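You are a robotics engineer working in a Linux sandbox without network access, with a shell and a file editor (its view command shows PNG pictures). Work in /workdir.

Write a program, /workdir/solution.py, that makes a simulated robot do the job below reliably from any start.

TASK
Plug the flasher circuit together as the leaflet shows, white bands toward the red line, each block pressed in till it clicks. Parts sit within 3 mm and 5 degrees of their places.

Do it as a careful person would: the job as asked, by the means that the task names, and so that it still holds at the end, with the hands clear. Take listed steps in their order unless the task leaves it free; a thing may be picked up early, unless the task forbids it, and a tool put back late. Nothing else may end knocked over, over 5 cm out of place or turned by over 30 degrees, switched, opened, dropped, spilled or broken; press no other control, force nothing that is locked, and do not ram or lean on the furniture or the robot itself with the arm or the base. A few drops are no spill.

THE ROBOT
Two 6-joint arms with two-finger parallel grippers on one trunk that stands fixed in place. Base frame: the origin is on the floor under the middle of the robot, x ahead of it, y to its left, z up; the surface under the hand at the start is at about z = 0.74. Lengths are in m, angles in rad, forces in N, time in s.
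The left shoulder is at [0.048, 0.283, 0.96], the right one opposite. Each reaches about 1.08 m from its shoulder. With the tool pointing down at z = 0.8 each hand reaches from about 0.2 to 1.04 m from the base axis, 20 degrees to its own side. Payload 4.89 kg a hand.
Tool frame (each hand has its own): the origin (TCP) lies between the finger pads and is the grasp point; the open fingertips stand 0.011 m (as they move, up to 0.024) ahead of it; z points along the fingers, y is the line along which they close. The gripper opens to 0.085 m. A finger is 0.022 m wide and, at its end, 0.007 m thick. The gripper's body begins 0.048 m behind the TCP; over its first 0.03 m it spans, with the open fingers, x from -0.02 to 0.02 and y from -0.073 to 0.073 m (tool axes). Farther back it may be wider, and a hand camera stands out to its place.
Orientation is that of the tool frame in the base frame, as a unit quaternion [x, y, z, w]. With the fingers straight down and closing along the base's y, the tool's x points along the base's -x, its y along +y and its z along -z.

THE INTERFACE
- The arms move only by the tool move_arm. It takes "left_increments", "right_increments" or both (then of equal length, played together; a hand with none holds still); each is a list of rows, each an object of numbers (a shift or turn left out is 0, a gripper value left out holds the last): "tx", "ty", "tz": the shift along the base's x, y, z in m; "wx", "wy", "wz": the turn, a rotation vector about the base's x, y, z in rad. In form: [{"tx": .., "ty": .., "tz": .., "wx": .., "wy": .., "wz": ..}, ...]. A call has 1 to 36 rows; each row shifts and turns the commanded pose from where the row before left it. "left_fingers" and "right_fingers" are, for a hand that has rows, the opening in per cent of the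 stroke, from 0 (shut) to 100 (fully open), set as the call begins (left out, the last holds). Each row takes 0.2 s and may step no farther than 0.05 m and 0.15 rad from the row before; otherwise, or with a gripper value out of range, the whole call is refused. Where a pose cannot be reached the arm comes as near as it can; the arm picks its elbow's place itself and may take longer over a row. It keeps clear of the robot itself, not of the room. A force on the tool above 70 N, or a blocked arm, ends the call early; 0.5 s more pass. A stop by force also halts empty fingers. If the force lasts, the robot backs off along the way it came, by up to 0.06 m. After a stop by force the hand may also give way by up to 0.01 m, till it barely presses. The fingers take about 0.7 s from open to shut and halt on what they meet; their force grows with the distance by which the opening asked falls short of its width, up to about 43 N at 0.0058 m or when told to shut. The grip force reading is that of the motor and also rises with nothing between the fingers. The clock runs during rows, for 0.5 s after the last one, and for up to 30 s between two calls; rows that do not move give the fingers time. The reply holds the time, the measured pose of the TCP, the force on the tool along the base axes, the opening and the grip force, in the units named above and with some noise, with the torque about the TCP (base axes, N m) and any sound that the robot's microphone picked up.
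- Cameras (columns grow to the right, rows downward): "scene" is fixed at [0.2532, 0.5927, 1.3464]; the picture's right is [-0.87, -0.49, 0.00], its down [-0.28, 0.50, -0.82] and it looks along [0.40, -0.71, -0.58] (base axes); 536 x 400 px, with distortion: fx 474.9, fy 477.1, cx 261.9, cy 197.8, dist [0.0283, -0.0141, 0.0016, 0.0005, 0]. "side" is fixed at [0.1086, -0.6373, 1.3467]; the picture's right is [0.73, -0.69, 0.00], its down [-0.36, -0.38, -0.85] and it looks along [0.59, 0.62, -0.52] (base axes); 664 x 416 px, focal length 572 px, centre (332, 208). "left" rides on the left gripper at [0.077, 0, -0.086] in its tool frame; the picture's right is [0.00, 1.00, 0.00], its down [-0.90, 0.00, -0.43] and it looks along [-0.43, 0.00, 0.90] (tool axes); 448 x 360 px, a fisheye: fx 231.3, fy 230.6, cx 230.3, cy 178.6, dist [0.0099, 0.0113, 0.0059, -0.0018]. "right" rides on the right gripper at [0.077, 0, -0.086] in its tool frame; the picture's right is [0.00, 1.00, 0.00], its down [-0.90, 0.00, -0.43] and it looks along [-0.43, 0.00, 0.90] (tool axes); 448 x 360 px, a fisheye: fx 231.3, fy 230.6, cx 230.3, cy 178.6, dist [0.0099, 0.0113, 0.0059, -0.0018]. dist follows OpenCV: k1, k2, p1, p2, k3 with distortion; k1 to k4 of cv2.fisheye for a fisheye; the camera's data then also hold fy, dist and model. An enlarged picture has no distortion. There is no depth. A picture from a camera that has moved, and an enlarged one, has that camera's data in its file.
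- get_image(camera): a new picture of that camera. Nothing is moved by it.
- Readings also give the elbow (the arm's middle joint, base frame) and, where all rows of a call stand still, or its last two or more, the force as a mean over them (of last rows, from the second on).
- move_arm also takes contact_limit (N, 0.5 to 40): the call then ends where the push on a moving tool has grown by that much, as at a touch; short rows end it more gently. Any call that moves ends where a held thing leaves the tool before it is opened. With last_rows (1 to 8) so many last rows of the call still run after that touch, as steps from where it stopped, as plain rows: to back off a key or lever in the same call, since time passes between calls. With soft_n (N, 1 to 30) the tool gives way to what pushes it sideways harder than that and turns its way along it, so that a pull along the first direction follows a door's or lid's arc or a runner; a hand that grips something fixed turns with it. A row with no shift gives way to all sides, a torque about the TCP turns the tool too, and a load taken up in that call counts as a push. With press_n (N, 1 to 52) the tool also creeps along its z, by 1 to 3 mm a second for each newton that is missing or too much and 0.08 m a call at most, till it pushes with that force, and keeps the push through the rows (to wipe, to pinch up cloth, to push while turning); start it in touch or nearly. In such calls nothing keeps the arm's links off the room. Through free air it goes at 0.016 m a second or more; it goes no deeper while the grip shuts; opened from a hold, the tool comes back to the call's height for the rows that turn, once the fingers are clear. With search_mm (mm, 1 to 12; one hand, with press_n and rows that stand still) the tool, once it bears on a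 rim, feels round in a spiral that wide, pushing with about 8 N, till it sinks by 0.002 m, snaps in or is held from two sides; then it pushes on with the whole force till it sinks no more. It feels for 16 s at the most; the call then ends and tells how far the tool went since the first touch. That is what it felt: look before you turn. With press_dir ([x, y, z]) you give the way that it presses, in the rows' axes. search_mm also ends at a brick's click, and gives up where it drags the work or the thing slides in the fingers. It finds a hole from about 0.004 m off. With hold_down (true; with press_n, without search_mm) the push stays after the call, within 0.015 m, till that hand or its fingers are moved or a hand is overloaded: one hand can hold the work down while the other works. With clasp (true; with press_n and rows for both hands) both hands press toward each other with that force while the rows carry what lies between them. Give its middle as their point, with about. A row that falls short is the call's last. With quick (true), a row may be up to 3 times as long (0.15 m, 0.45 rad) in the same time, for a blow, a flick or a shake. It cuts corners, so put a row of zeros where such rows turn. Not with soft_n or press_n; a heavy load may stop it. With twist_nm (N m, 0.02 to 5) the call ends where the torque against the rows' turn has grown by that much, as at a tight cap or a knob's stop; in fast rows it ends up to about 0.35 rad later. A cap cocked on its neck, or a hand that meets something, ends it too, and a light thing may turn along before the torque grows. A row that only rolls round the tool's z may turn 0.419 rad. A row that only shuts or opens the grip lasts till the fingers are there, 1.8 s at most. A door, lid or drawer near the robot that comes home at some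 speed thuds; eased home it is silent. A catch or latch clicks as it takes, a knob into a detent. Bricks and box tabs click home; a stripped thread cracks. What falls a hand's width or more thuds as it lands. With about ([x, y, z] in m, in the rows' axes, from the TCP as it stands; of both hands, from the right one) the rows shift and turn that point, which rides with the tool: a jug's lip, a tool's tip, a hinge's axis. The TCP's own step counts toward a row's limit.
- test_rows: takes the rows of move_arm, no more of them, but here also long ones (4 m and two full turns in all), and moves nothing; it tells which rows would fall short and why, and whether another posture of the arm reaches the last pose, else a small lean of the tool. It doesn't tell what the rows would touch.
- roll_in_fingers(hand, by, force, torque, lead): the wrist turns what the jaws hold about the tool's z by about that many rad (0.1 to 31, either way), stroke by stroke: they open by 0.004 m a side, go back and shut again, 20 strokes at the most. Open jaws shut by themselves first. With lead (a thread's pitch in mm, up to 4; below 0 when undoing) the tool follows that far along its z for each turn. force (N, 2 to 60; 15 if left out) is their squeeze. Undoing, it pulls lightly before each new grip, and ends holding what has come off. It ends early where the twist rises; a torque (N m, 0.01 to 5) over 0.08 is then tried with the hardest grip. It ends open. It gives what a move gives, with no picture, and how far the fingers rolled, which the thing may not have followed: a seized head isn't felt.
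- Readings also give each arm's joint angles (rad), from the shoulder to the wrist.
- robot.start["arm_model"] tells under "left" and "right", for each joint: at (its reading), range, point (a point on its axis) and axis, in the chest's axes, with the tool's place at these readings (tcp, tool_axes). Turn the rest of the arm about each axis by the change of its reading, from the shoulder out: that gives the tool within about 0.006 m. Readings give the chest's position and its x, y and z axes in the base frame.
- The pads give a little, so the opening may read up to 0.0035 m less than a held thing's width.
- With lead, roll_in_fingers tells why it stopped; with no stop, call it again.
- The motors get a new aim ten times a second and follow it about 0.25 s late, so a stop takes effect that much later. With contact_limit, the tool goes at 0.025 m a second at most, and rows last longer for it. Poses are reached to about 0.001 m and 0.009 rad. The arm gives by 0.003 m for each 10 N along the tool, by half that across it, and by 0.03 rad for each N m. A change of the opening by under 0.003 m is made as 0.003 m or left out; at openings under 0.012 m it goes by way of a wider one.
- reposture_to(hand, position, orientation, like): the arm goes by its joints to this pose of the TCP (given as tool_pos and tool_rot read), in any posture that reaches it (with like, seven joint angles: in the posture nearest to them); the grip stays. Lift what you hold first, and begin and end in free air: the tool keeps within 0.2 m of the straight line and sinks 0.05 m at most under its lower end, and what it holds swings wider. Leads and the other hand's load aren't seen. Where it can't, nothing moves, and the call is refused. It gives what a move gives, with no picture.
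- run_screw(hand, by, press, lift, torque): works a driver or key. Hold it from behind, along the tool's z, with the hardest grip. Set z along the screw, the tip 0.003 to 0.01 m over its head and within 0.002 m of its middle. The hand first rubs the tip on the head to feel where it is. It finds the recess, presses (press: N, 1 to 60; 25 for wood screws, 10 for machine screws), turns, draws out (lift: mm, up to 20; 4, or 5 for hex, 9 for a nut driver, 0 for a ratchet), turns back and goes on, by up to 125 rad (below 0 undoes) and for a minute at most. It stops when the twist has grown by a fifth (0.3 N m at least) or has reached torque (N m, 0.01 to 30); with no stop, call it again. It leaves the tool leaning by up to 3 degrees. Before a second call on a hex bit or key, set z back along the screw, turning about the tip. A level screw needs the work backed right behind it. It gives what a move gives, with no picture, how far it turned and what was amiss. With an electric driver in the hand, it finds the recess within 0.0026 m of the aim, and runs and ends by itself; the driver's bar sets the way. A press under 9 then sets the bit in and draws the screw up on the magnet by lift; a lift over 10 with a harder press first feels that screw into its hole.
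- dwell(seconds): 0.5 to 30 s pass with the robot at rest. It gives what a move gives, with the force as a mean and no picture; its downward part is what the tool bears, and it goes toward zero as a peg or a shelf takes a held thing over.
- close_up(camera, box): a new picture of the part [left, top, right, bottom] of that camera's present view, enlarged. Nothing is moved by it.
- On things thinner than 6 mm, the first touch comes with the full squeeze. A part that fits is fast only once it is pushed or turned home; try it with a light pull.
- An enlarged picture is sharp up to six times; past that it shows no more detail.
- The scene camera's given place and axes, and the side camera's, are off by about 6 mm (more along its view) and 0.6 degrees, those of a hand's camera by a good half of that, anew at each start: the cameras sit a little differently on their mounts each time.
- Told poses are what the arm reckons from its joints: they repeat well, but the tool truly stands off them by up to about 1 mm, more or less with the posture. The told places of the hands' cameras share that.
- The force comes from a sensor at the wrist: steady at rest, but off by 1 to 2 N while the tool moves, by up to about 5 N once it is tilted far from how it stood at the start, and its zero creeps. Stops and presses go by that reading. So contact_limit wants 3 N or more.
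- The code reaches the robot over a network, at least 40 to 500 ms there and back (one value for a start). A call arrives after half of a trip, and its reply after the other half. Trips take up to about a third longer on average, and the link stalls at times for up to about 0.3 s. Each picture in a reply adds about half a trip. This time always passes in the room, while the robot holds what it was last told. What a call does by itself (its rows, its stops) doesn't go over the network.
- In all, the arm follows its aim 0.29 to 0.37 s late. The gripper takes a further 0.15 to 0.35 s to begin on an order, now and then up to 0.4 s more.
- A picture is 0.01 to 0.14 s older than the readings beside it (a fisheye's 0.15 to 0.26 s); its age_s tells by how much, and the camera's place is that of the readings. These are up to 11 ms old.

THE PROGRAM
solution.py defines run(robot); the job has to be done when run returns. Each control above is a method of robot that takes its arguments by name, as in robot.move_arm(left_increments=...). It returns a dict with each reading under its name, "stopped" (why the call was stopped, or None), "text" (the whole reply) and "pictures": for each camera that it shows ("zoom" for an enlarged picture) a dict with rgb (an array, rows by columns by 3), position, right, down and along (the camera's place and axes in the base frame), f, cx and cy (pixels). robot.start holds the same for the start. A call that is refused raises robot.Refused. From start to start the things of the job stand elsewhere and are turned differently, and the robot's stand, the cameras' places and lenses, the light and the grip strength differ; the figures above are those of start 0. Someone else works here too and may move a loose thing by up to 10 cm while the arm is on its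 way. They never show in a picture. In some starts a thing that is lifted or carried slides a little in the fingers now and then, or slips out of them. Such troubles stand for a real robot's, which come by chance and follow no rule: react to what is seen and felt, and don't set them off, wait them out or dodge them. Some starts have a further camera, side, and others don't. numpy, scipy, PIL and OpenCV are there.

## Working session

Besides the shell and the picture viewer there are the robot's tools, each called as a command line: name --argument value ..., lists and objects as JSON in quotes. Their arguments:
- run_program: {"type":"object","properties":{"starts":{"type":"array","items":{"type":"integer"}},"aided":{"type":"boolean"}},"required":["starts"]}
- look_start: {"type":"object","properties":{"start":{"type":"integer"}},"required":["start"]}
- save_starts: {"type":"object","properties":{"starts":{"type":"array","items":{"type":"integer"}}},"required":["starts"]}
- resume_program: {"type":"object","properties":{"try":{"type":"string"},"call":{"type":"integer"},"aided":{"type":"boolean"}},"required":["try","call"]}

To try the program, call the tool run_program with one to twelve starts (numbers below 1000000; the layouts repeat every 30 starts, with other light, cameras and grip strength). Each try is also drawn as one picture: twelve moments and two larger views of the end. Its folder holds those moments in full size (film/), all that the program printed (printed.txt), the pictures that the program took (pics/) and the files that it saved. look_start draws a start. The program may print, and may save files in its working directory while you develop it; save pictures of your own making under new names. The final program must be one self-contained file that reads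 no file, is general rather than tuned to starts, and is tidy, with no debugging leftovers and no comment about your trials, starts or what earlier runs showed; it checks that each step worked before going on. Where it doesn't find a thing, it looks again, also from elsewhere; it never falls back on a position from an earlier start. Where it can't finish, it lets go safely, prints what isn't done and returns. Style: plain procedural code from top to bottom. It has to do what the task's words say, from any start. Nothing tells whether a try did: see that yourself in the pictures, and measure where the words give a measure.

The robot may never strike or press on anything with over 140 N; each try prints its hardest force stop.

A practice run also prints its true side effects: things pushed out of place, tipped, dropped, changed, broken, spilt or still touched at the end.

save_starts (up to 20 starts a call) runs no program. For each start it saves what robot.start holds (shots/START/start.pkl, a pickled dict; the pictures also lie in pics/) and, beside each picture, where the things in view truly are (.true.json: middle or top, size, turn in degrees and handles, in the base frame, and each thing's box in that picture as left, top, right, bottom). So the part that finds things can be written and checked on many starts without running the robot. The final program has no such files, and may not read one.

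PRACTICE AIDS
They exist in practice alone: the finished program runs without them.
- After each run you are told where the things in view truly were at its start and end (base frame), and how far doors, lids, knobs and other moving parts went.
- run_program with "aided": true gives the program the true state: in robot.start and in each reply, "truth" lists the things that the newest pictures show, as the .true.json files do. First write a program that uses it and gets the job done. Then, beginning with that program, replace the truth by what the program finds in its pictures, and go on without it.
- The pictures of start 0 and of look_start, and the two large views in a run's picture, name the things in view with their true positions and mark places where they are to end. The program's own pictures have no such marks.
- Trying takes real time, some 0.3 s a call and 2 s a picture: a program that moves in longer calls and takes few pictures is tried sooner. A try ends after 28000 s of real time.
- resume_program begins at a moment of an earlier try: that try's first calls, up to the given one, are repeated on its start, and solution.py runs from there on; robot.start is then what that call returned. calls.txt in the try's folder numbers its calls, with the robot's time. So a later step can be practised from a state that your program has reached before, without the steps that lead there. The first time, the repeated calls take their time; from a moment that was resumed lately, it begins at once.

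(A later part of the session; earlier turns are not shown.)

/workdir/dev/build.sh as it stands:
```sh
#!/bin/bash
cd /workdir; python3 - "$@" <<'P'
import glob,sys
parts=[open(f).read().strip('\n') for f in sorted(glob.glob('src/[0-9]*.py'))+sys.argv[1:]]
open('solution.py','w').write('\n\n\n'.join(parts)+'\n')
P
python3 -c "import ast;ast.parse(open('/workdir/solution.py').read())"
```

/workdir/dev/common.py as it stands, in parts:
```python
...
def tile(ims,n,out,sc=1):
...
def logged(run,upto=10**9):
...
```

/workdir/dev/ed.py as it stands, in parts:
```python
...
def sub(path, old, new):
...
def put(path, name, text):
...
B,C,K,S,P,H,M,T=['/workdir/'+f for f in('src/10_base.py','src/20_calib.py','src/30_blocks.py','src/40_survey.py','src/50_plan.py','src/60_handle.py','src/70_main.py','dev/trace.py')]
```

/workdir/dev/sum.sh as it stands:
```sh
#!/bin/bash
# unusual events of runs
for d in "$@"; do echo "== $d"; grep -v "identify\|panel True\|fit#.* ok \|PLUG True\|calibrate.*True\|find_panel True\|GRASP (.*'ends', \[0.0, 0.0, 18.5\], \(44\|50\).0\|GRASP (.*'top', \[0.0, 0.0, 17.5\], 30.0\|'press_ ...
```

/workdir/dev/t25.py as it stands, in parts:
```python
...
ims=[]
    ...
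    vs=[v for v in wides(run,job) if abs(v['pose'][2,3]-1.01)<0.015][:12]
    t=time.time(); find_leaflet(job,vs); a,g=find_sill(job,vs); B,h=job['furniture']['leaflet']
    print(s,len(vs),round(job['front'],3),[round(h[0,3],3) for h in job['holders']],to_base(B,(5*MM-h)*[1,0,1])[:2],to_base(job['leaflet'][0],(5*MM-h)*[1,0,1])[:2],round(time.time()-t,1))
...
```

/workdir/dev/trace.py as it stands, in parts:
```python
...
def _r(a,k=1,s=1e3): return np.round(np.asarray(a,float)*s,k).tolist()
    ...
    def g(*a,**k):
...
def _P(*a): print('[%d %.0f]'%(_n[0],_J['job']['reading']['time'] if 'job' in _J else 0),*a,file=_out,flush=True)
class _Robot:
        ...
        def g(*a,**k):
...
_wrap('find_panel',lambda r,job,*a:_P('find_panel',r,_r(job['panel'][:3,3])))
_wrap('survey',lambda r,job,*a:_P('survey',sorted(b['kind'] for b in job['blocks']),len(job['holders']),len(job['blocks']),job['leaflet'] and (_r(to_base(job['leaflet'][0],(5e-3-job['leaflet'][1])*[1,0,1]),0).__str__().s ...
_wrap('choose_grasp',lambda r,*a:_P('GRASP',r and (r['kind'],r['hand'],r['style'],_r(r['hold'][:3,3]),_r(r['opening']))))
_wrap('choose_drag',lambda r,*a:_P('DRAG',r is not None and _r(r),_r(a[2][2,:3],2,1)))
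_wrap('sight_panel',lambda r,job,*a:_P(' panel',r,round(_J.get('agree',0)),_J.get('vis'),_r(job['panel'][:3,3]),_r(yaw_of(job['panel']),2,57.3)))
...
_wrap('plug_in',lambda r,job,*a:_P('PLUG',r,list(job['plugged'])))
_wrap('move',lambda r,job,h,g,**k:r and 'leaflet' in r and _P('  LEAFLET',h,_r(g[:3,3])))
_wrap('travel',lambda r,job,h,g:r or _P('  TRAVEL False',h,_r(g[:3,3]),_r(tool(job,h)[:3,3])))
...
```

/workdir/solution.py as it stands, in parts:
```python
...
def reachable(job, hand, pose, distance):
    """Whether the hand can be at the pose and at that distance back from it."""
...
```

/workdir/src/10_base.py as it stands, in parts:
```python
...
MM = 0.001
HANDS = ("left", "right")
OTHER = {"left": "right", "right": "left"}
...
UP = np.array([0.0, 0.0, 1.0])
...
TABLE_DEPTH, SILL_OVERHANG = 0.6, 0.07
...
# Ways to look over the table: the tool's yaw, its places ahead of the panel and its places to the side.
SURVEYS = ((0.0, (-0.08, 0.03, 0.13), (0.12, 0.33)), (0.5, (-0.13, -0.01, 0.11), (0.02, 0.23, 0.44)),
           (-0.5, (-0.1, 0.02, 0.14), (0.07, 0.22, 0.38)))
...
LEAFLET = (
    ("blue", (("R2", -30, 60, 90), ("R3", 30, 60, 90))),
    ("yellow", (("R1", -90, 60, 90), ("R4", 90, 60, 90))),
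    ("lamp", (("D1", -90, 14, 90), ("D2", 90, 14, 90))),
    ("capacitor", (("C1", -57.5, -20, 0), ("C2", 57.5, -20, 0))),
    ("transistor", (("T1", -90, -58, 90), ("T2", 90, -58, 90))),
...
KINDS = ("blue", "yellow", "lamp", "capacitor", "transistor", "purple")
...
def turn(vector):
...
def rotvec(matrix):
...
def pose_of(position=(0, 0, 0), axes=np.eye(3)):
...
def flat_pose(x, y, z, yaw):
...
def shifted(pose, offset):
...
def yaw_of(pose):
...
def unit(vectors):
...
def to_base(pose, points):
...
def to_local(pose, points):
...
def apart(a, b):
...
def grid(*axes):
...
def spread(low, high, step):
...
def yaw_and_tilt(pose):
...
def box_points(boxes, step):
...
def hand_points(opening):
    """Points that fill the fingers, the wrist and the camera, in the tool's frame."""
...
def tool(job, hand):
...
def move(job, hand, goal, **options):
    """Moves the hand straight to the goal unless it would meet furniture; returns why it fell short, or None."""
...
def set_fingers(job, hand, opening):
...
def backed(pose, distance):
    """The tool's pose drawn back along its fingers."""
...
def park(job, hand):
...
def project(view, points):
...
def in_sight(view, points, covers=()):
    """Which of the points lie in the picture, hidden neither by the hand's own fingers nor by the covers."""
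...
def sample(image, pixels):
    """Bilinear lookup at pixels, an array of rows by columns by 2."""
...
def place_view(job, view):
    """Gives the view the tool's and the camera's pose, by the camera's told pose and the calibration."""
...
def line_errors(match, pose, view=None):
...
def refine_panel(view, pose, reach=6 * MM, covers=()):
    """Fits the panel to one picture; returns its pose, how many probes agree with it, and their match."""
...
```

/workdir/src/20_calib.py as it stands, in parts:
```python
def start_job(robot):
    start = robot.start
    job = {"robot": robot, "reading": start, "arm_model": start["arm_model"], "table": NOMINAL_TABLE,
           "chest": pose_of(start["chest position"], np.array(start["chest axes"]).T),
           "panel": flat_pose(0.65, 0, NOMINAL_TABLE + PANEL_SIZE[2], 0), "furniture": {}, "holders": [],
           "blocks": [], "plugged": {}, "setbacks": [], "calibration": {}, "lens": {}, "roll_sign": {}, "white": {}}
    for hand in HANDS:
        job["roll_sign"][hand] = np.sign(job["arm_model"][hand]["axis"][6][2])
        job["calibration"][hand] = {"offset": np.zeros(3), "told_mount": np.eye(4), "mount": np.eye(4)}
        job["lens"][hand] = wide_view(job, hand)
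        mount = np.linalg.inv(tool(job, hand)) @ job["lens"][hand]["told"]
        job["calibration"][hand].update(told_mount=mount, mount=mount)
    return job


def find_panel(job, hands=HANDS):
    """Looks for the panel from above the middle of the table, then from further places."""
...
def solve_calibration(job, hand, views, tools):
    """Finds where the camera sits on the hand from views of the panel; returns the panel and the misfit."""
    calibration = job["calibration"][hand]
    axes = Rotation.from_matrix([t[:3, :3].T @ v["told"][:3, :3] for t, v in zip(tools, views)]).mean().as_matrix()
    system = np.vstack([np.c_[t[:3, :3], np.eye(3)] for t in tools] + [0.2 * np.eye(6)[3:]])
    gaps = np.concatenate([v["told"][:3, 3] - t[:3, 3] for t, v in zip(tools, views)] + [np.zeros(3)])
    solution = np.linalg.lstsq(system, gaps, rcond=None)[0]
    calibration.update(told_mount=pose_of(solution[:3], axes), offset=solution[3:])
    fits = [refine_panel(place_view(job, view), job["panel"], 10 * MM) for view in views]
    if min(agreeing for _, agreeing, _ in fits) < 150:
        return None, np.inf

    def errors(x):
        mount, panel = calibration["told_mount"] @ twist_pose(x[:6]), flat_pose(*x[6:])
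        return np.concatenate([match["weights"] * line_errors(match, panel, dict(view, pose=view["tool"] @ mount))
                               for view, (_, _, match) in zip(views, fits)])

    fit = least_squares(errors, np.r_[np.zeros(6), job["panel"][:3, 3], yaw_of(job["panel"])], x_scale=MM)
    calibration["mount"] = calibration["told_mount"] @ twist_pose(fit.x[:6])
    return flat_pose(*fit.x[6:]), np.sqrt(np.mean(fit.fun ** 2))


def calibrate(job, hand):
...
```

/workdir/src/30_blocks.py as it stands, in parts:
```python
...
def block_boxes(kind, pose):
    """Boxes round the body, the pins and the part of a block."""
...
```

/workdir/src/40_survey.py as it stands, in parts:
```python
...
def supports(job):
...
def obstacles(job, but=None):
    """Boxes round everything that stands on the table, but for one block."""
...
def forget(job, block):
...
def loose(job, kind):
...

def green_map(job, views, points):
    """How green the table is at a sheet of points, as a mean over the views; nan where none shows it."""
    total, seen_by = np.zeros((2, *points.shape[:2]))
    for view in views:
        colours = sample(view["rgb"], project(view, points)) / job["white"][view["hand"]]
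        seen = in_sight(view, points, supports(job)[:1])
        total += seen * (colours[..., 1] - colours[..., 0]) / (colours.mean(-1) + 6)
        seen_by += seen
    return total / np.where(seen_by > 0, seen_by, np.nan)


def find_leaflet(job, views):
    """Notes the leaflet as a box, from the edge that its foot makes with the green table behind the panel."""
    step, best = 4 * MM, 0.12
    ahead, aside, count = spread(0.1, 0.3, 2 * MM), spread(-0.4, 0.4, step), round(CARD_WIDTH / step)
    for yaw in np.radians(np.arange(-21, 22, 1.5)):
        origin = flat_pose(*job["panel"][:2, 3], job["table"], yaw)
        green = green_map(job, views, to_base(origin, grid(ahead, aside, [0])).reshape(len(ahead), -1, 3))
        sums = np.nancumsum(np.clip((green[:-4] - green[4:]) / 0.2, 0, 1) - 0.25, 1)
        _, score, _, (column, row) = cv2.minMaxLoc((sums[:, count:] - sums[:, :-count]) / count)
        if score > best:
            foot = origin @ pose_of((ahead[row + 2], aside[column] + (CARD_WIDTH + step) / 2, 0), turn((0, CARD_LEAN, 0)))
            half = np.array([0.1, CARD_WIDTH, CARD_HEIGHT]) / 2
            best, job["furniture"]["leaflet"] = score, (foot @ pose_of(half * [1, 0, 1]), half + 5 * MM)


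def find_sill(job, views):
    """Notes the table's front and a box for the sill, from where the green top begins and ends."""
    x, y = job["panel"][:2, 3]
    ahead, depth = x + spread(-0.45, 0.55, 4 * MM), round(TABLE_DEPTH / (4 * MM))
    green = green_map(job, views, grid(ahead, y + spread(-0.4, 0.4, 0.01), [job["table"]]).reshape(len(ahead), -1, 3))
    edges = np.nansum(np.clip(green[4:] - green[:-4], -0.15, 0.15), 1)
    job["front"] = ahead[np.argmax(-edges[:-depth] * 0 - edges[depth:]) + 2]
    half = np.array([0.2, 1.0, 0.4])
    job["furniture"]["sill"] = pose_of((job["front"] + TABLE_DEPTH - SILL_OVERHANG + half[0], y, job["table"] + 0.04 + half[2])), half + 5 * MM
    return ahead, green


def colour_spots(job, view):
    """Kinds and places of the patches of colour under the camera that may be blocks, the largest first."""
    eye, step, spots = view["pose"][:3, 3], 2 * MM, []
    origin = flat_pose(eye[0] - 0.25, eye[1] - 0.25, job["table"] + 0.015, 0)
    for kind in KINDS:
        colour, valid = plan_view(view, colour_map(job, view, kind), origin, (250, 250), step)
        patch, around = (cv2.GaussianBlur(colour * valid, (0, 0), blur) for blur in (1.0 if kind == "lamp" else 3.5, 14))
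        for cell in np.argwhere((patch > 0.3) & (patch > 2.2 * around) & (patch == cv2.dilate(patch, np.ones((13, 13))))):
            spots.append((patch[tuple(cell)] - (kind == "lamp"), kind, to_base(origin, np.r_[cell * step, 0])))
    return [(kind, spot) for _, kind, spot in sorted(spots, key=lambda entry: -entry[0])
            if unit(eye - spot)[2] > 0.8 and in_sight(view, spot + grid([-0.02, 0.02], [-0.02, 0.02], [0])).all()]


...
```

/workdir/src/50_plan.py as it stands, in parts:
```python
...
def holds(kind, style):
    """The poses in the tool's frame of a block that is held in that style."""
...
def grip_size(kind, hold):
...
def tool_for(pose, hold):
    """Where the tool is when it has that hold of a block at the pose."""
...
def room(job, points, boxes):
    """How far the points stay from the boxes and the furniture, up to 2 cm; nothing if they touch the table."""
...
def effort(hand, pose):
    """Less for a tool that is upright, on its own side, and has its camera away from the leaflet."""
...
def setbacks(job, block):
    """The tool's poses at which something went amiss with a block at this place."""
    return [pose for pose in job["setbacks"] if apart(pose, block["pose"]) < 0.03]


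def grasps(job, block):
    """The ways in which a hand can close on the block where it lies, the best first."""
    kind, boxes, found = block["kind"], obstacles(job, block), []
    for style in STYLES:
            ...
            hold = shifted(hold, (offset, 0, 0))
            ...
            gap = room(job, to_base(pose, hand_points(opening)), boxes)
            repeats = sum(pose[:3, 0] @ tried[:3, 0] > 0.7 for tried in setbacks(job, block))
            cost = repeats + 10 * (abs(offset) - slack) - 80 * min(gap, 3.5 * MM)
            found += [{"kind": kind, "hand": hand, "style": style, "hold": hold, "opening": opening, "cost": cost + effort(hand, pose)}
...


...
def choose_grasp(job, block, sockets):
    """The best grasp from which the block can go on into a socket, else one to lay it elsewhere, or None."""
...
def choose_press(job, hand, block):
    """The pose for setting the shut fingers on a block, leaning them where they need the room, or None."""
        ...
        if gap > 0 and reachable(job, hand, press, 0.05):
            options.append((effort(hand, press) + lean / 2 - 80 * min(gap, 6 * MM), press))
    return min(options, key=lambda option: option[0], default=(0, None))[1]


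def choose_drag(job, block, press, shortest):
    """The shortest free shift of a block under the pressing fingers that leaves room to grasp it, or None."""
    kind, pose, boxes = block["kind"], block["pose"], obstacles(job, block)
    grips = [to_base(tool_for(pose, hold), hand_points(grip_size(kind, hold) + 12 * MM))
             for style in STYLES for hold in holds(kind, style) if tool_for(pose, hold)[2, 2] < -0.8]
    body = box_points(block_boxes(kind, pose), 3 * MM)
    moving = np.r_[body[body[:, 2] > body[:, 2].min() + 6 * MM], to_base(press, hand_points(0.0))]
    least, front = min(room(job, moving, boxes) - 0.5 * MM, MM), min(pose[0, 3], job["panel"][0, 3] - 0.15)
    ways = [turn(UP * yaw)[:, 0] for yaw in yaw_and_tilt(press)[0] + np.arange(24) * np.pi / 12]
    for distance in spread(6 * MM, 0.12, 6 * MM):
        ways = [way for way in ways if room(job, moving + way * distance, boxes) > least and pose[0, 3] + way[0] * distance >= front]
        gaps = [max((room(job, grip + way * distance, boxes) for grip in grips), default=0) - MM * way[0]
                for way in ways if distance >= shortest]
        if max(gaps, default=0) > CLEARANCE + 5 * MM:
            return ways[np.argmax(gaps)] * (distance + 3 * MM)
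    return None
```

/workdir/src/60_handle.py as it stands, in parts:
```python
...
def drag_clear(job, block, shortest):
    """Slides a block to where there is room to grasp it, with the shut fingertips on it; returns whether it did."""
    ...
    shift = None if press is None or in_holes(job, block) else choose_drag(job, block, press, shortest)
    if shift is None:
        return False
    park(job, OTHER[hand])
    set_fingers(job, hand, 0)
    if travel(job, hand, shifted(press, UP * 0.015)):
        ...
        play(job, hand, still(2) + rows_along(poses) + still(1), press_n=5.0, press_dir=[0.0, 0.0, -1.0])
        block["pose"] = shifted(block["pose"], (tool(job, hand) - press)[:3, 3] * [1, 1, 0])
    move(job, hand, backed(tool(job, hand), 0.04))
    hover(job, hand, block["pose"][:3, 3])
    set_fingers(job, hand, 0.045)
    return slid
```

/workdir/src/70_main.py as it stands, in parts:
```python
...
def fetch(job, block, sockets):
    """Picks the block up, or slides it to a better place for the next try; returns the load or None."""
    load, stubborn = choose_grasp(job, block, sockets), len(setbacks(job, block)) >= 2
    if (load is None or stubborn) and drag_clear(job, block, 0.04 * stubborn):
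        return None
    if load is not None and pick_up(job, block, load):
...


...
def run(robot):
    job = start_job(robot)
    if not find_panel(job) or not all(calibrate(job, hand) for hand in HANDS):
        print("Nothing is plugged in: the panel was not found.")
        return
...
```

View /workdir/v/a.png

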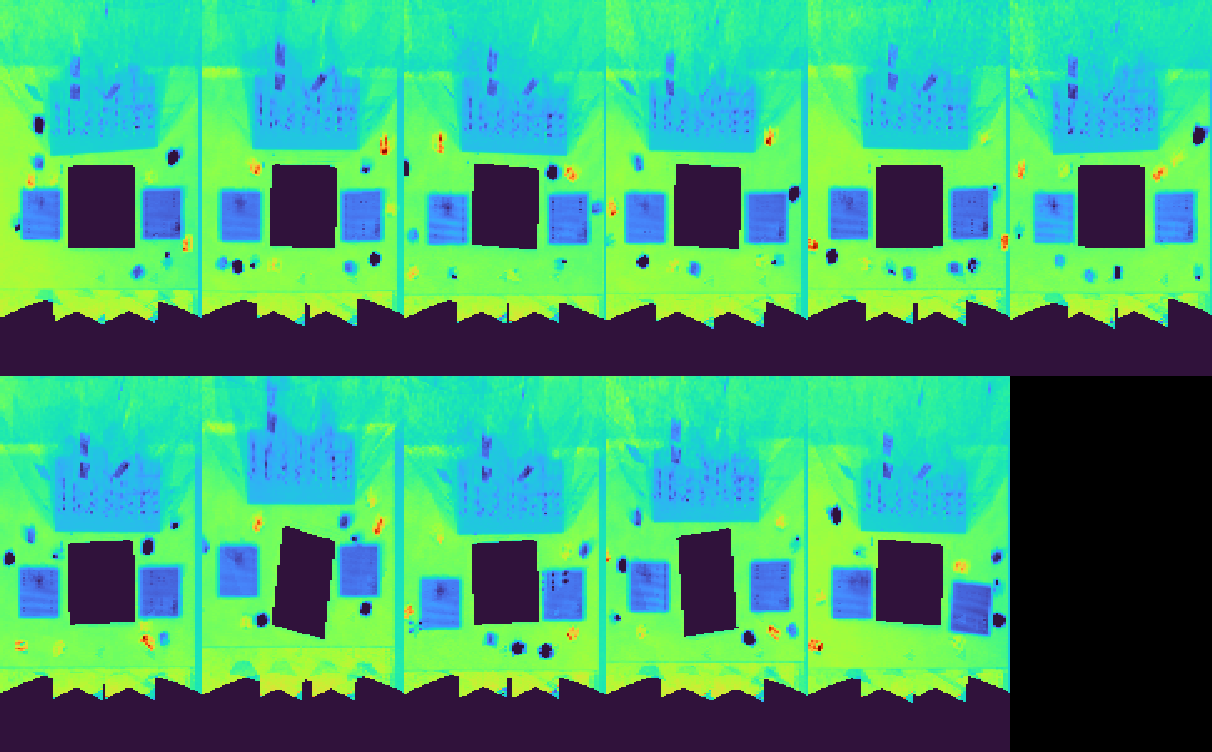

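```bash
cd /workdir && python3 - <<'E'
exec(open('/workdir/dev/ed.py').read())
put(S,'green_map','''
def table_map(job, views, origin, ahead, aside):
    """The table's mean log colours in the views, in rows ahead of the pose origin; nan where none shows it."""
    points = to_base(origin, grid(ahead, aside, [0])).reshape(len(ahead), len(aside), 3)
    total, seen_by = np.zeros((2, *points.shape))
    for view in views:
        seen = in_sight(view, points, supports(job)[:1])[..., None]
        total += seen * np.log(sample(view["rgb"], project(view, points)) + 6)
        seen_by += seen
    return total / np.where(seen_by > 0, seen_by, np.nan)
''')
sub(S,'''        green = green_map(job, views, to_base(origin, grid(ahead, aside, [0])).reshape(len(ahead), -1, 3))
''','''        green = table_map(job, views, origin, ahead, aside) @ [-1, 1, 0]
''')
put(S,'find_sill','''
def find_sill(job, views):
    """Notes the table's front and a box for the sill, from where the top is lighter than the floor and greener than the wall."""
    origin, ahead, depth = flat_pose(*job["panel"][:2, 3], job["table"], 0), spread(-0.36, 0.52, 4 * MM), round(TABLE_DEPTH / (4 * MM))
    colours = table_map(job, views, origin, ahead, spread(-0.35, 0.35, 0.01))
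    steps = colours[2:] - colours[:-2]
    edges = np.nansum(np.clip(steps[:-depth, :, 1], 0, 0.2) ** 2, 1) + np.nansum(np.clip(steps[depth:] @ [1, -1, 0], 0, 0.2) ** 2, 1)
    job["front"], half = origin[0, 3] + ahead[edges.argmax() + 1], np.array([0.2, 1.0, 0.4])
    corner = job["front"] + TABLE_DEPTH - SILL_OVERHANG, origin[1, 3], job["table"] + 0.045
    job["furniture"]["sill"] = pose_of(corner + half * [1, 0, 1]), half + 5 * MM
    return ahead, edges
''')
sub(B,'((0.0, (-0.08, 0.03, 0.13)','((0.0, (-0.1, 0.02, 0.13)')
s=open('/workdir/dev/t25.py').read().split('\n')
s=[l for l in s if 'ims' not in l or 'ims=[]'==l]
open('/workdir/dev/t25.py','w').write('\n'.join(s)+"    i=g.argmax(); print('     ',g[i].round(2),np.delete(g,range(max(i-3,0),i+4)).max().round(2))\n")
E
python3 dev/t25.py
```

```text
43 12 0.401 [np.float64(0.596), np.float64(0.596)] [0.7635 0.051 ] [0.7635 0.0516] 6.9
      2.83 0.86
51 11 0.547 [np.float64(0.746), np.float64(0.746)] [0.9253 0.0431] [0.9256 0.0444] 6.4
      2.94 1.22
45 12 0.498 [np.float64(0.696), np.float64(0.696)] [ 0.8731 -0.1128] [ 0.8728 -0.1126] 7.2
      2.87 1.14
50 12 0.445 [np.float64(0.647), np.float64(0.646)] [ 0.8252 -0.0261] [ 0.8251 -0.0217] 7.2
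      2.9 1.06
35 12 0.45 [np.float64(0.646), np.float64(0.645)] [ 0.8215 -0.0628] [ 0.8205 -0.0641] 7.3
      2.78 0.8
56 12 0.394 [np.float64(0.596), np.float64(0.596)] [0.7739 0.044 ] [0.7725 0.0441] 7.4
      2.89 1.18
53 12 0.445 [np.float64(0.647), np.float64(0.648)] [ 0.8088 -0.0758] [ 0.809  -0.0755] 7.3
      2.89 1.19
37 12 0.395 [np.float64(0.596), np.float64(0.597)] [0.7772 0.003 ] [0.7781 0.0026] 7.0
      2.93 0.55
39 12 0.445 [np.float64(0.628), np.float64(0.646)] [ 0.8127 -0.0698] [ 0.8119 -0.0687] 6.9
      2.97 0.68
41 12 0.395 [np.float64(0.596), np.float64(0.596)] [0.7708 0.0256] [0.7707 0.0259] 7.0
      2.89 0.52
49 12 0.401 [np.float64(0.595), np.float64(0.557)] [0.7605 0.0582] [0.7609 0.0546] 7.0
      2.84 0.85
```

```bash
cd /workdir && python3 - <<'E'
exec(open('/workdir/dev/ed.py').read())
sub(S,'    return ahead, edges\n','')
sub(C,'"furniture": {}, ','"front": 0.0, "furniture": {}, ')
sub(S,'''            if unit(eye - spot)[2] > 0.8 and in_sight(''','''            if spot[0] > job["front"] and unit(eye - spot)[2] > 0.8 and in_sight(''')
sub(P,'''def grasps(job, block):''','''def repeats(job, block, pose):
    return sum(np.linalg.norm(rotvec(pose.T @ tried)) < 0.6 for tried in setbacks(job, block))


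def grasps(job, block):''')
sub(P,'''            repeats = sum(pose[:3, 0] @ tried[:3, 0] > 0.7 for tried in setbacks(job, block))
            cost = repeats + ''','''            cost = repeats(job, block, pose) + ''')
sub(P,'options.append((effort(hand, press) + lean / 2','options.append((repeats(job, block, press) + effort(hand, press) + lean / 2')
put(P,'choose_drag','''
def choose_drag(job, block, press, shortest):
    """A short, free shift of a block under the pressing fingers that leaves room to grasp it, or None."""
    kind, pose, boxes, options = block["kind"], block["pose"], obstacles(job, block), []
    grips = [to_base(tool_for(pose, hold), hand_points(grip_size(kind, hold) + 12 * MM))
             for style in STYLES for hold in holds(kind, style) if tool_for(pose, hold)[2, 2] < -0.8]
    body = box_points(block_boxes(kind, pose), 3 * MM)
    moving = np.r_[body[body[:, 2] > body[:, 2].min() + 6 * MM], to_base(press, hand_points(0.0))]
    least, front = min(room(job, moving, boxes) - 0.5 * MM, MM), min(pose[0, 3], job["front"] + 0.035)
    for yaw in yaw_and_tilt(press)[0] + np.arange(24) * np.pi / 12:
        for distance in spread(6 * MM, 0.12, 4 * MM):
            shift = turn(UP * yaw)[:, 0] * distance
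            if pose[0, 3] + shift[0] < front or room(job, moving + shift, boxes) <= least:
                break
            gap = max((room(job, grip + shift, boxes) for grip in grips), default=0) if distance >= shortest else 0
            if gap > 0:
                options.append((0.06 * distance + 0.02 * shift[0] - min(gap, 9 * MM), shift))
            if gap > 9 * MM:
                break
    return min(options, key=lambda option: option[0], default=(0, None))[1]
''')
sub(H,'''    if shift is None:
        return False
    park(job, OTHER[hand])
    set_fingers(job, hand, 0)''','''    if shift is None:
        return False
    park(job, OTHER[hand])
    set_fingers(job, hand, 0)''')
sub(H,'''[1, 1, 0])
    move(job, hand, backed(tool(job, hand), 0.04))
''','''[1, 1, 0])
    else:
        job["setbacks"].append(press)
    move(job, hand, backed(tool(job, hand), 0.04))
''')
sub(M,'''    load, stubborn = choose_grasp(job, block, sockets), len(setbacks(job, block)) >= 2
    if (load is None or stubborn) and drag_clear(job, block, 0.04 * stubborn):
''','''    load, stubborn = choose_grasp(job, block, sockets), len(setbacks(job, block)) >= 2
    if (load is None or stubborn) and drag_clear(job, block, 0.0 if load is None else 0.04):
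''')
sub(P,'apart(pose, block["pose"]) < 0.03]','apart(pose, block["pose"]) < 0.038]')
sub(C,'''    fits = [refine_panel(place_view(job, view), job["panel"], 10 * MM) for view in views]
    if min(agreeing for _, agreeing, _ in fits) < 150:
        return None, np.inf
''','''    guesses = [shifted(job["panel"], offset) for offset in grid([-1, 0, 1], [-1, 0, 1], [0]) * 14 * MM]
    fits = [max((refine_panel(place_view(job, view), guess, 10 * MM) for guess in guesses), key=lambda fit: fit[1]) for view in views]
    matches = [match for _, agreeing, match in fits if agreeing > 150]
    if len(matches) < 4:
        return None, np.inf
''')
sub(C,'''line_errors(match, panel, dict(view, pose=view["tool"] @ mount))
                               for view, (_, _, match) in zip(views, fits)])''','''line_errors(match, panel, dict(match["view"], pose=match["view"]["tool"] @ mount))
                               for match in matches])''')
sub(M,'''    if not find_panel(job) or not all(calibrate(job, hand) for hand in HANDS):
''','''    if not any(find_panel(job, hands) and all(calibrate(job, hand) for hand in HANDS) for hands in (HANDS, HANDS[::-1], HANDS)):
''')
s=open(T).read()
s=s.replace("job['leaflet'] and (_r(to_base(job['leaflet'][0],(5e-3-job['leaflet'][1])*[1,0,1]),0).__str__().strip('[]'),_r(yaw_of(job['leaflet'][0]),0,57.3))","round(job['front'],3),(_L:=job['furniture'].get('leaflet')) and (_r(to_base(_L[0],(5e-3-_L[1])*[1,0,1]),0).__str__().strip('[]'),_r(yaw_of(_L[0]),0,57.3))").replace("'leaflet' in r and _P('  LEAFLET'","'furniture is' in r and _P('  FURNITURE'")
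open(T,'w').write(s)
E
cat > dev/t26.py <<'E'
exec(open('/workdir/dev/common.py').read())
rng=np.random.default_rng(int(sys.argv[1])); runs=[43,51,45,50,35,56,53,37,39,41,49]; n=dr=bad=0; t0=time.time(); ims=[]
for it in range(int(sys.argv[2])):
    job,L=logged(f'014_start{runs[it%11]}',0); job['plugged']={}; job['setbacks']=[]; hx=max(h[0,3] for h in job['holders']); job['front']=hx-0.2
    half=np.array([0.2,1,0.4]); job['furniture']={'leaflet':job['leaflet'],'sill':(pose_of((hx+0.33+0.2,0,0.785+0.4)),half+5*MM)}; yc=np.mean([h[1,3] for h in job['holders']])
    for k in KINDS[:5]*2:
        while True:
            pose=pose_of((hx+rng.uniform(-0.16,0.30),yc+rng.uniform(-0.38,0.40),job['table']+0.009),turn(UP*rng.uniform(0,6.3))@turn((-np.pi/2,0,0)))
            pts=box_points(block_boxes(k,shifted(pose,UP*0.002)),4*MM); f=to_local(job['leaflet'][0],pose[:3,3])
            if abs(f[1])<0.24 and f[0]>-0.08: continue
            if room(job,pts,supports(job))>0.002 and all(apart(pose,b['pose'])>0.05 for b in job['blocks']): break
        job['blocks'].append({'kind':k,'pose':pose})
    for k,so in LEAFLET:
        for b in loose(job,k):
            n+=1; g=choose_grasp(job,b,so); why=None
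            for rep in range(2):
              if g is None:
                dr+=rep==0; pr=choose_press(job,'left' if b['pose'][1,3]>0 else 'right',b); sh=None if pr is None else choose_drag(job,b,pr,0)
                if sh is None: why='press' if pr is None else 'drag'; break
                b['pose']=shifted(b['pose'],sh); g=choose_grasp(job,b,so); why='after'
            if g is None:
                bad+=1; print(it,k,why,(b['pose'][:2,3]-[hx,yc]).round(3),b['pose'][:2,3].round(2))
                im=np.full((300,300,3),255,'u1'); X=lambda P:np.int32((P[:,1::-1]-b['pose'][1::-1,3])*-1200+150)
                B,h=job['leaflet']
                for bx in obstacles(job)+[(B@pose_of((-0.05,0,0)),h*[0.01,1,1])]: cv2.polylines(im,[cv2.convexHull(X(box_points([bx],1)))],True,(0,0,0))
                ims.append(im)
            forget(job,b)
print(n,dr,bad,time.time()-t0)
if ims: tile(ims[:12],4,'/workdir/v/a.png')
E
python3 dev/t26.py 0 44
```

```text
1 blue after [0.225 0.385] [0.97 0.44]
1 capacitor after [ 0.241 -0.307] [ 0.99 -0.25]
2 yellow after [0.261 0.342] [0.96 0.25]
11 blue press [0.268 0.244] [0.86 0.3 ]
12 blue after [ 0.241 -0.368] [ 0.99 -0.31]
12 blue after [0.233 0.281] [0.98 0.34]
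12 yellow after [ 0.229 -0.312] [ 0.98 -0.25]
20 yellow press [0.272 0.277] [0.87 0.29]
24 transistor press [0.298 0.234] [0.99 0.14]
34 blue press [0.287 0.262] [1.03 0.32]
34 lamp after [ 0.24 -0.31] [ 0.99 -0.25]
38 blue press [0.3   0.309] [0.9  0.32]
40 capacitor press [ 0.298 -0.27 ] [ 0.89 -0.26]
42 lamp press [0.285 0.264] [0.88 0.27]
440 103 14 208.62559485435486
```

```bash
cd /workdir && python3 - <<'E'
exec(open('/workdir/dev/ed.py').read())
put(P,'choose_drag','''
def choose_drag(job, hand, block, press, shortest):
    """A short, free shift of a block under the pressing fingers that leaves room to grasp it, or None."""
    kind, pose, boxes, options = block["kind"], block["pose"], obstacles(job, block), []
    grips = [(tool_for(pose, hold), hand_points(grip_size(kind, hold) + 12 * MM))
             for style in STYLES for hold in holds(kind, style) if tool_for(pose, hold)[2, 2] < -0.8]
    body = box_points(block_boxes(kind, pose), 3 * MM)
    moving = np.r_[body[body[:, 2] > body[:, 2].min() + 6 * MM], to_base(press, hand_points(0.0))]
    least, front = min(room(job, moving, boxes) - 0.5 * MM, MM), min(pose[0, 3], job["front"] + 0.035)
    for yaw in yaw_and_tilt(press)[0] + np.arange(24) * np.pi / 12:
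        for distance in spread(6 * MM, 0.12, 4 * MM):
            shift = turn(UP * yaw)[:, 0] * distance
            if pose[0, 3] + shift[0] < front or room(job, moving + shift, boxes) <= least:
                break
            gap, grip = max(((room(job, to_base(grip, points) + shift, boxes), shifted(grip, 1.2 * shift)) for grip, points in grips),
                            key=lambda option: option[0], default=(0, None))
            if gap > 0 and distance >= shortest and reachable(job, hand, grip, 0.1):
                options.append((0.06 * distance + 0.02 * shift[0] - min(gap, 9 * MM), shift))
                if gap > 9 * MM:
                    break
    return min(options, key=lambda option: option[0], default=(0, None))[1]
'''.replace('1.2 * shift','shift + (0.01, 0, 0)'))
sub(H,'choose_drag(job, block, press, shortest)','choose_drag(job, hand, block, press, shortest)')
sub(T,"_r(a[2][2,:3],2,1)","_r(a[3][2,:3],2,1)")
sub('/workdir/dev/t26.py',"choose_drag(job,b,pr,0)","choose_drag(job,'left' if b['pose'][1,3]>0 else 'right',b,pr,0)")
E
python3 dev/t26.py 0 14; dev/build.sh dev/trace.py; cat > dev/lint.py <<'E'
import ast,builtins
src=open('/workdir/solution.py').read(); t=ast.parse(src)
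names={n.id for n in ast.walk(t) if isinstance(n,ast.Name) and isinstance(n.ctx,ast.Store)}|{n.name for n in ast.walk(t) if isinstance(n,(ast.FunctionDef,ast.ClassDef))}|{a.arg for n in ast.walk(t) if isinstance(n,ast.arguments) for a in n.args+n.kwonlyargs+[x for x in(n.vararg,n.kwarg) if x]}|{(a.asname or a.name) for n in ast.walk(t) if isinstance(n,(ast.Import,ast.ImportFrom)) for a in n.names}
print('undefined',{n.id for n in ast.walk(t) if isinstance(n,ast.Name) and n.id not in names and not hasattr(builtins,n.id)})
used={n.id for n in ast.walk(t) if isinstance(n,ast.Name) and isinstance(n.ctx,ast.Load)}
print('unused',[n.name for n in t.body if isinstance(n,ast.FunctionDef) and n.name not in used],[x.id for n in t.body if isinstance(n,ast.Assign) for g in n.targets for x in ast.walk(g) if isinstance(x,ast.Name) and x.id not in used])
E
python3 dev/lint.py; W=140 dev/sum.sh runs/014_start{51,45,50,35,53,37,39,41} | grep -v "contact_limit': 8.0}\|search_mm.*snap\|survey\|'contact_limit': 3.0\|press_n': 5.0" | head -70
```

```text
11 blue press [0.268 0.244] [0.86 0.3 ]
140 27 1 68.41978573799133
undefined set()
unused [] []
== runs/014_start51
[77 145] GRASP ('blue', 'right', 'ends', [3.0, 0.0, 18.5], 44.0)
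[351 639]  fit#65 pick_up capacitor left NO [-46.39, 0.0, 0.0, 0.0, 0.04] [-50.0, -56.0] d [4.1, -0.1, 1.0] [0.1, -0.1, -0.1]
[351 639] PICK_UP False [0.0437, 0.0455] [[-0.3, 0.1, 0.9], [0.2, 0.6, -0.5]]
[402 731] INSPECT None capacitor [614.3, 312.8, 748.6]
== runs/014_start45
[104 200]   TRAVEL False right [789.0, -112.8, 828.5] [788.8, -113.0, 852.3]
[104 200] LINE_UP False [0.0456, 0.0] [[-0.6, -0.6, 0.3], [0.0, 0.4, 0.4]]
[104 200] PLUG False []
[204 384] GRASP None
[204 384] DRAG [-1.7, -14.9, 0.0] [0.0, 0.0, -1.0]
== runs/014_start50
[310 541] GRASP ('lamp', 'right', 'ends', [-3.0, 0.0, 18.5], 39.0)
[403 695] GRASP None
[403 695] DRAG [-0.6, -15.0, 0.0] [0.0, 0.0, -1.0]
== runs/014_start35
[124 216] GRASP None
[124 216] DRAG [-3.1, -20.8, 0.0] [0.0, 0.0, -1.0]
[276 489] GRASP None
[276 489] DRAG [-1.2, -27.0, 0.0] [0.0, 0.0, -1.0]
== runs/014_start53
[124 203] GRASP ('blue', 'right', 'ends', [-3.0, 0.0, 18.5], 44.0)
[260 427] GRASP ('lamp', 'left', 'ends', [0.0, 0.0, 18.5], 39.0)
[304 511] GRASP None
[304 511] DRAG [-0.3, -27.0, 0.0] [0.0, 0.0, -1.0]
[407 681] GRASP ('capacitor', 'right', 'ends', [0.0, 0.0, 18.5], 39.0)
== runs/014_start37
[128 244]  fit#23 pick_up blue right NO [-44.07, 0.1, 0.0, 0.0, 0.06] [-31.0, -46.0] d [-4.0, -1.9, 2.1] [-0.2, -0.0, -0.0]
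[128 244] PICK_UP False [0.0458, 0.0441] [[-0.1, 0.8, 0.6], [0.3, 0.2, 0.6]]
[133 249] INSPECT None blue [785.1, -279.9, 748.8]
[140 263]   move right {} [0.8497, -0.3287, 0.8815] [-0.8, 0.7, -0.8] 0.0437 heard None stopped in row 15 (right hand): the force on the too
[140 267]   TRAVEL False right [851.6, -326.1, 812.4] [849.7, -328.7, 881.5]
[140 267] PICK_UP False [0.0458, 0.0437] [[0.4, 0.5, 0.5], [-0.8, 0.7, -0.8]]
[143 270] GRASP ('blue', 'right', 'ends', [3.0, 0.0, 18.5], 44.0)
[146 279]   TRAVEL False right [852.9, -328.8, 812.4] [850.2, -324.7, 872.4]
[146 279] PICK_UP False [0.0458, 0.0441] [[0.3, 1.1, 0.7], [-2.8, 0.4, -0.8]]
[149 282] DRAG [-44.9, 3.1, 0.0] [0.0, 0.0, -1.0]
[348 673] GRASP None
[348 673] DRAG [26.9, -2.6, 0.0] [0.0, 0.0, -1.0]
== runs/014_start39
[462 914] GRASP None
[462 914] DRAG [-14.3, -15.4, 0.0] [0.0, 0.0, -1.0]
[478 946] INSPECT None transistor [548.4, -312.8, 748.5]
== runs/014_start41
[316 597]  fit#61 pick_up lamp left NO [-55.83, 0.0, 0.0, 0.0, 0.05] [-67.0, -68.0] d [3.3, 1.2, -0.3] [0.0, 180.0, -0.2]
[316 597] PICK_UP False [0.0436, 0.0455] [[0.4, 0.5, 0.3], [0.7, -0.8, -0.8]]
[321 603] INSPECT None lamp [516.4, 387.1, 749.7]
```

```bash
cd /workdir && awk '/^\[(99|10[0-9]|11[0-9]) /' runs/014_start45/trace.txt | cut -c1-200; awk '/^\[(46[0-9]|47[0-9]|48[0-3]) /' runs/014_start39/trace.txt | cut -c1-170;  for s in 51 45 50 35 53 37 39 41 56; do echo -n "$s: $(grep -c search_mm runs/014_start$s/trace.txt) "; done; grep -h "measure_held.*NO\|hand_over.*NO\|is_seated.*NO\|panel False" runs/014*/trace.txt | cut -c1-150
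```

```text
[100 189]  fit#19 measure_held blue left ok [31.38, 31.6, 0.99, 1.0, 0.72] [31.0, 5.0] hold [1.1, -1.1, 16.3] [0.0, 0.3, 0.0]
[104 198]   move right {'contact_limit': 8.0} [0.7888, -0.113, 0.8523] [0.0, 0.4, 0.4] 0.0 heard None stopped in row 1 (right hand): the held thing left the tool; the commanded pose is now the measure
[104 200]   TRAVEL False right [789.0, -112.8, 828.5] [788.8, -113.0, 852.3]
[104 200] LINE_UP False [0.0456, 0.0] [[-0.6, -0.6, 0.3], [0.0, 0.4, 0.4]]
[104 200] PLUG False []
[109 205]  fit#20 identify blue right ok [65.73, 57.15, 0.75, 0.75, 0.84] [66.0, 37.0] [804.0, -87.0, 773.0] up [0.0, -1.0, 0.0]
[111 208]  fit#21 identify blue right ok [64.04, 49.02, 0.79, 1.0, 0.86] [64.0, 32.0] [804.0, -87.0, 773.0] up [0.0, -1.0, 0.0]
[112 208] GRASP ('blue', 'right', 'ends', [0.0, 0.0, 18.5], 44.0)
[116 218]  fit#22 pick_up blue right ok [78.22, 65.74, 0.91, 0.8, 0.86] [141.0, 75.0] d [0.3, 1.0, 0.4] [0.2, 0.0, 0.2]
[460 914]  fit#84 identify transistor right ok [86.24, 47.3, 0.6, 1.0, 0.93] [86.0, 50.0] [548.0, -313.0, 748.0] up [0.0, -1.0, 0.0]
[462 914]  fit#85 identify blue right NO [16.26, 12.08, 0.32, 0.87, 0.24] [16.0, 15.0] [413.0, -390.0, 756.0] up [-1.0, 0.0, -0.0]
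[462 914] GRASP None
[462 914] DRAG [-14.3, -15.4, 0.0] [0.0, 0.0, -1.0]
[471 937]  fit#86 identify transistor right NO [-22.42, 22.6, 0.29, 0.0, -1.0] [-22.0, -26.0] [557.0, -310.0, 764.0] up [-0.0, -0.0, 1.0]
[473 937]  fit#87 identify blue right NO [16.15, 12.6, 0.34, 0.87, 0.2] [16.0, 15.0] [415.0, -390.0, 756.0] up [-1.0, 0.0, -0.0]
[475 946]  fit#88 identify transistor right NO [-26.97, 2.65, 0.03, 0.0, -1.0] [-27.0, -27.0] [533.0, -293.0, 764.0] up [-0.0, 0.0, 1.0]
[477 946]  fit#89 identify blue right NO [27.8, 18.02, 0.25, 0.99, 0.27] [28.0, 28.0] [437.0, -362.0, 756.0] up [-1.0, 0.0, -0.0]
[478 946]  fit#90 identify transistor right ok [95.07, 60.42, 0.86, 1.0, 0.81] [95.0, 48.0] [514.0, -257.0, 748.0] up [-0.0, -1.0, 0.0]
[478 946] INSPECT None transistor [548.4, -312.8, 748.5]
[480 958]  fit#91 identify transistor right ok [87.2, 49.46, 0.63, 0.95, 0.93] [87.0, 56.0] [514.0, -257.0, 749.0] up [0.0, -1.0, 0.0]
[482 958]  fit#92 identify blue right NO [15.45, 26.12, 0.33, 0.82, -1.0] [15.0, 12.0] [396.0, -381.0, 764.0] up [0.0, -0.0, 1.0]
[483 958]  fit#93 identify blue right NO [3.48, 3.5, 0.09, 0.32, 0.63] [3.0, 3.0] [439.0, -284.0, 756.0] up [-1.0, 0.0, 0.0]
[483 958] GRASP ('transistor', 'right', 'ends', [0.0, 0.0, 18.5], 50.0)
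51: 4 45: 2 50: 2 35: 5 53: 3 37: 2 39: 2 41: 4 56: 4 
```

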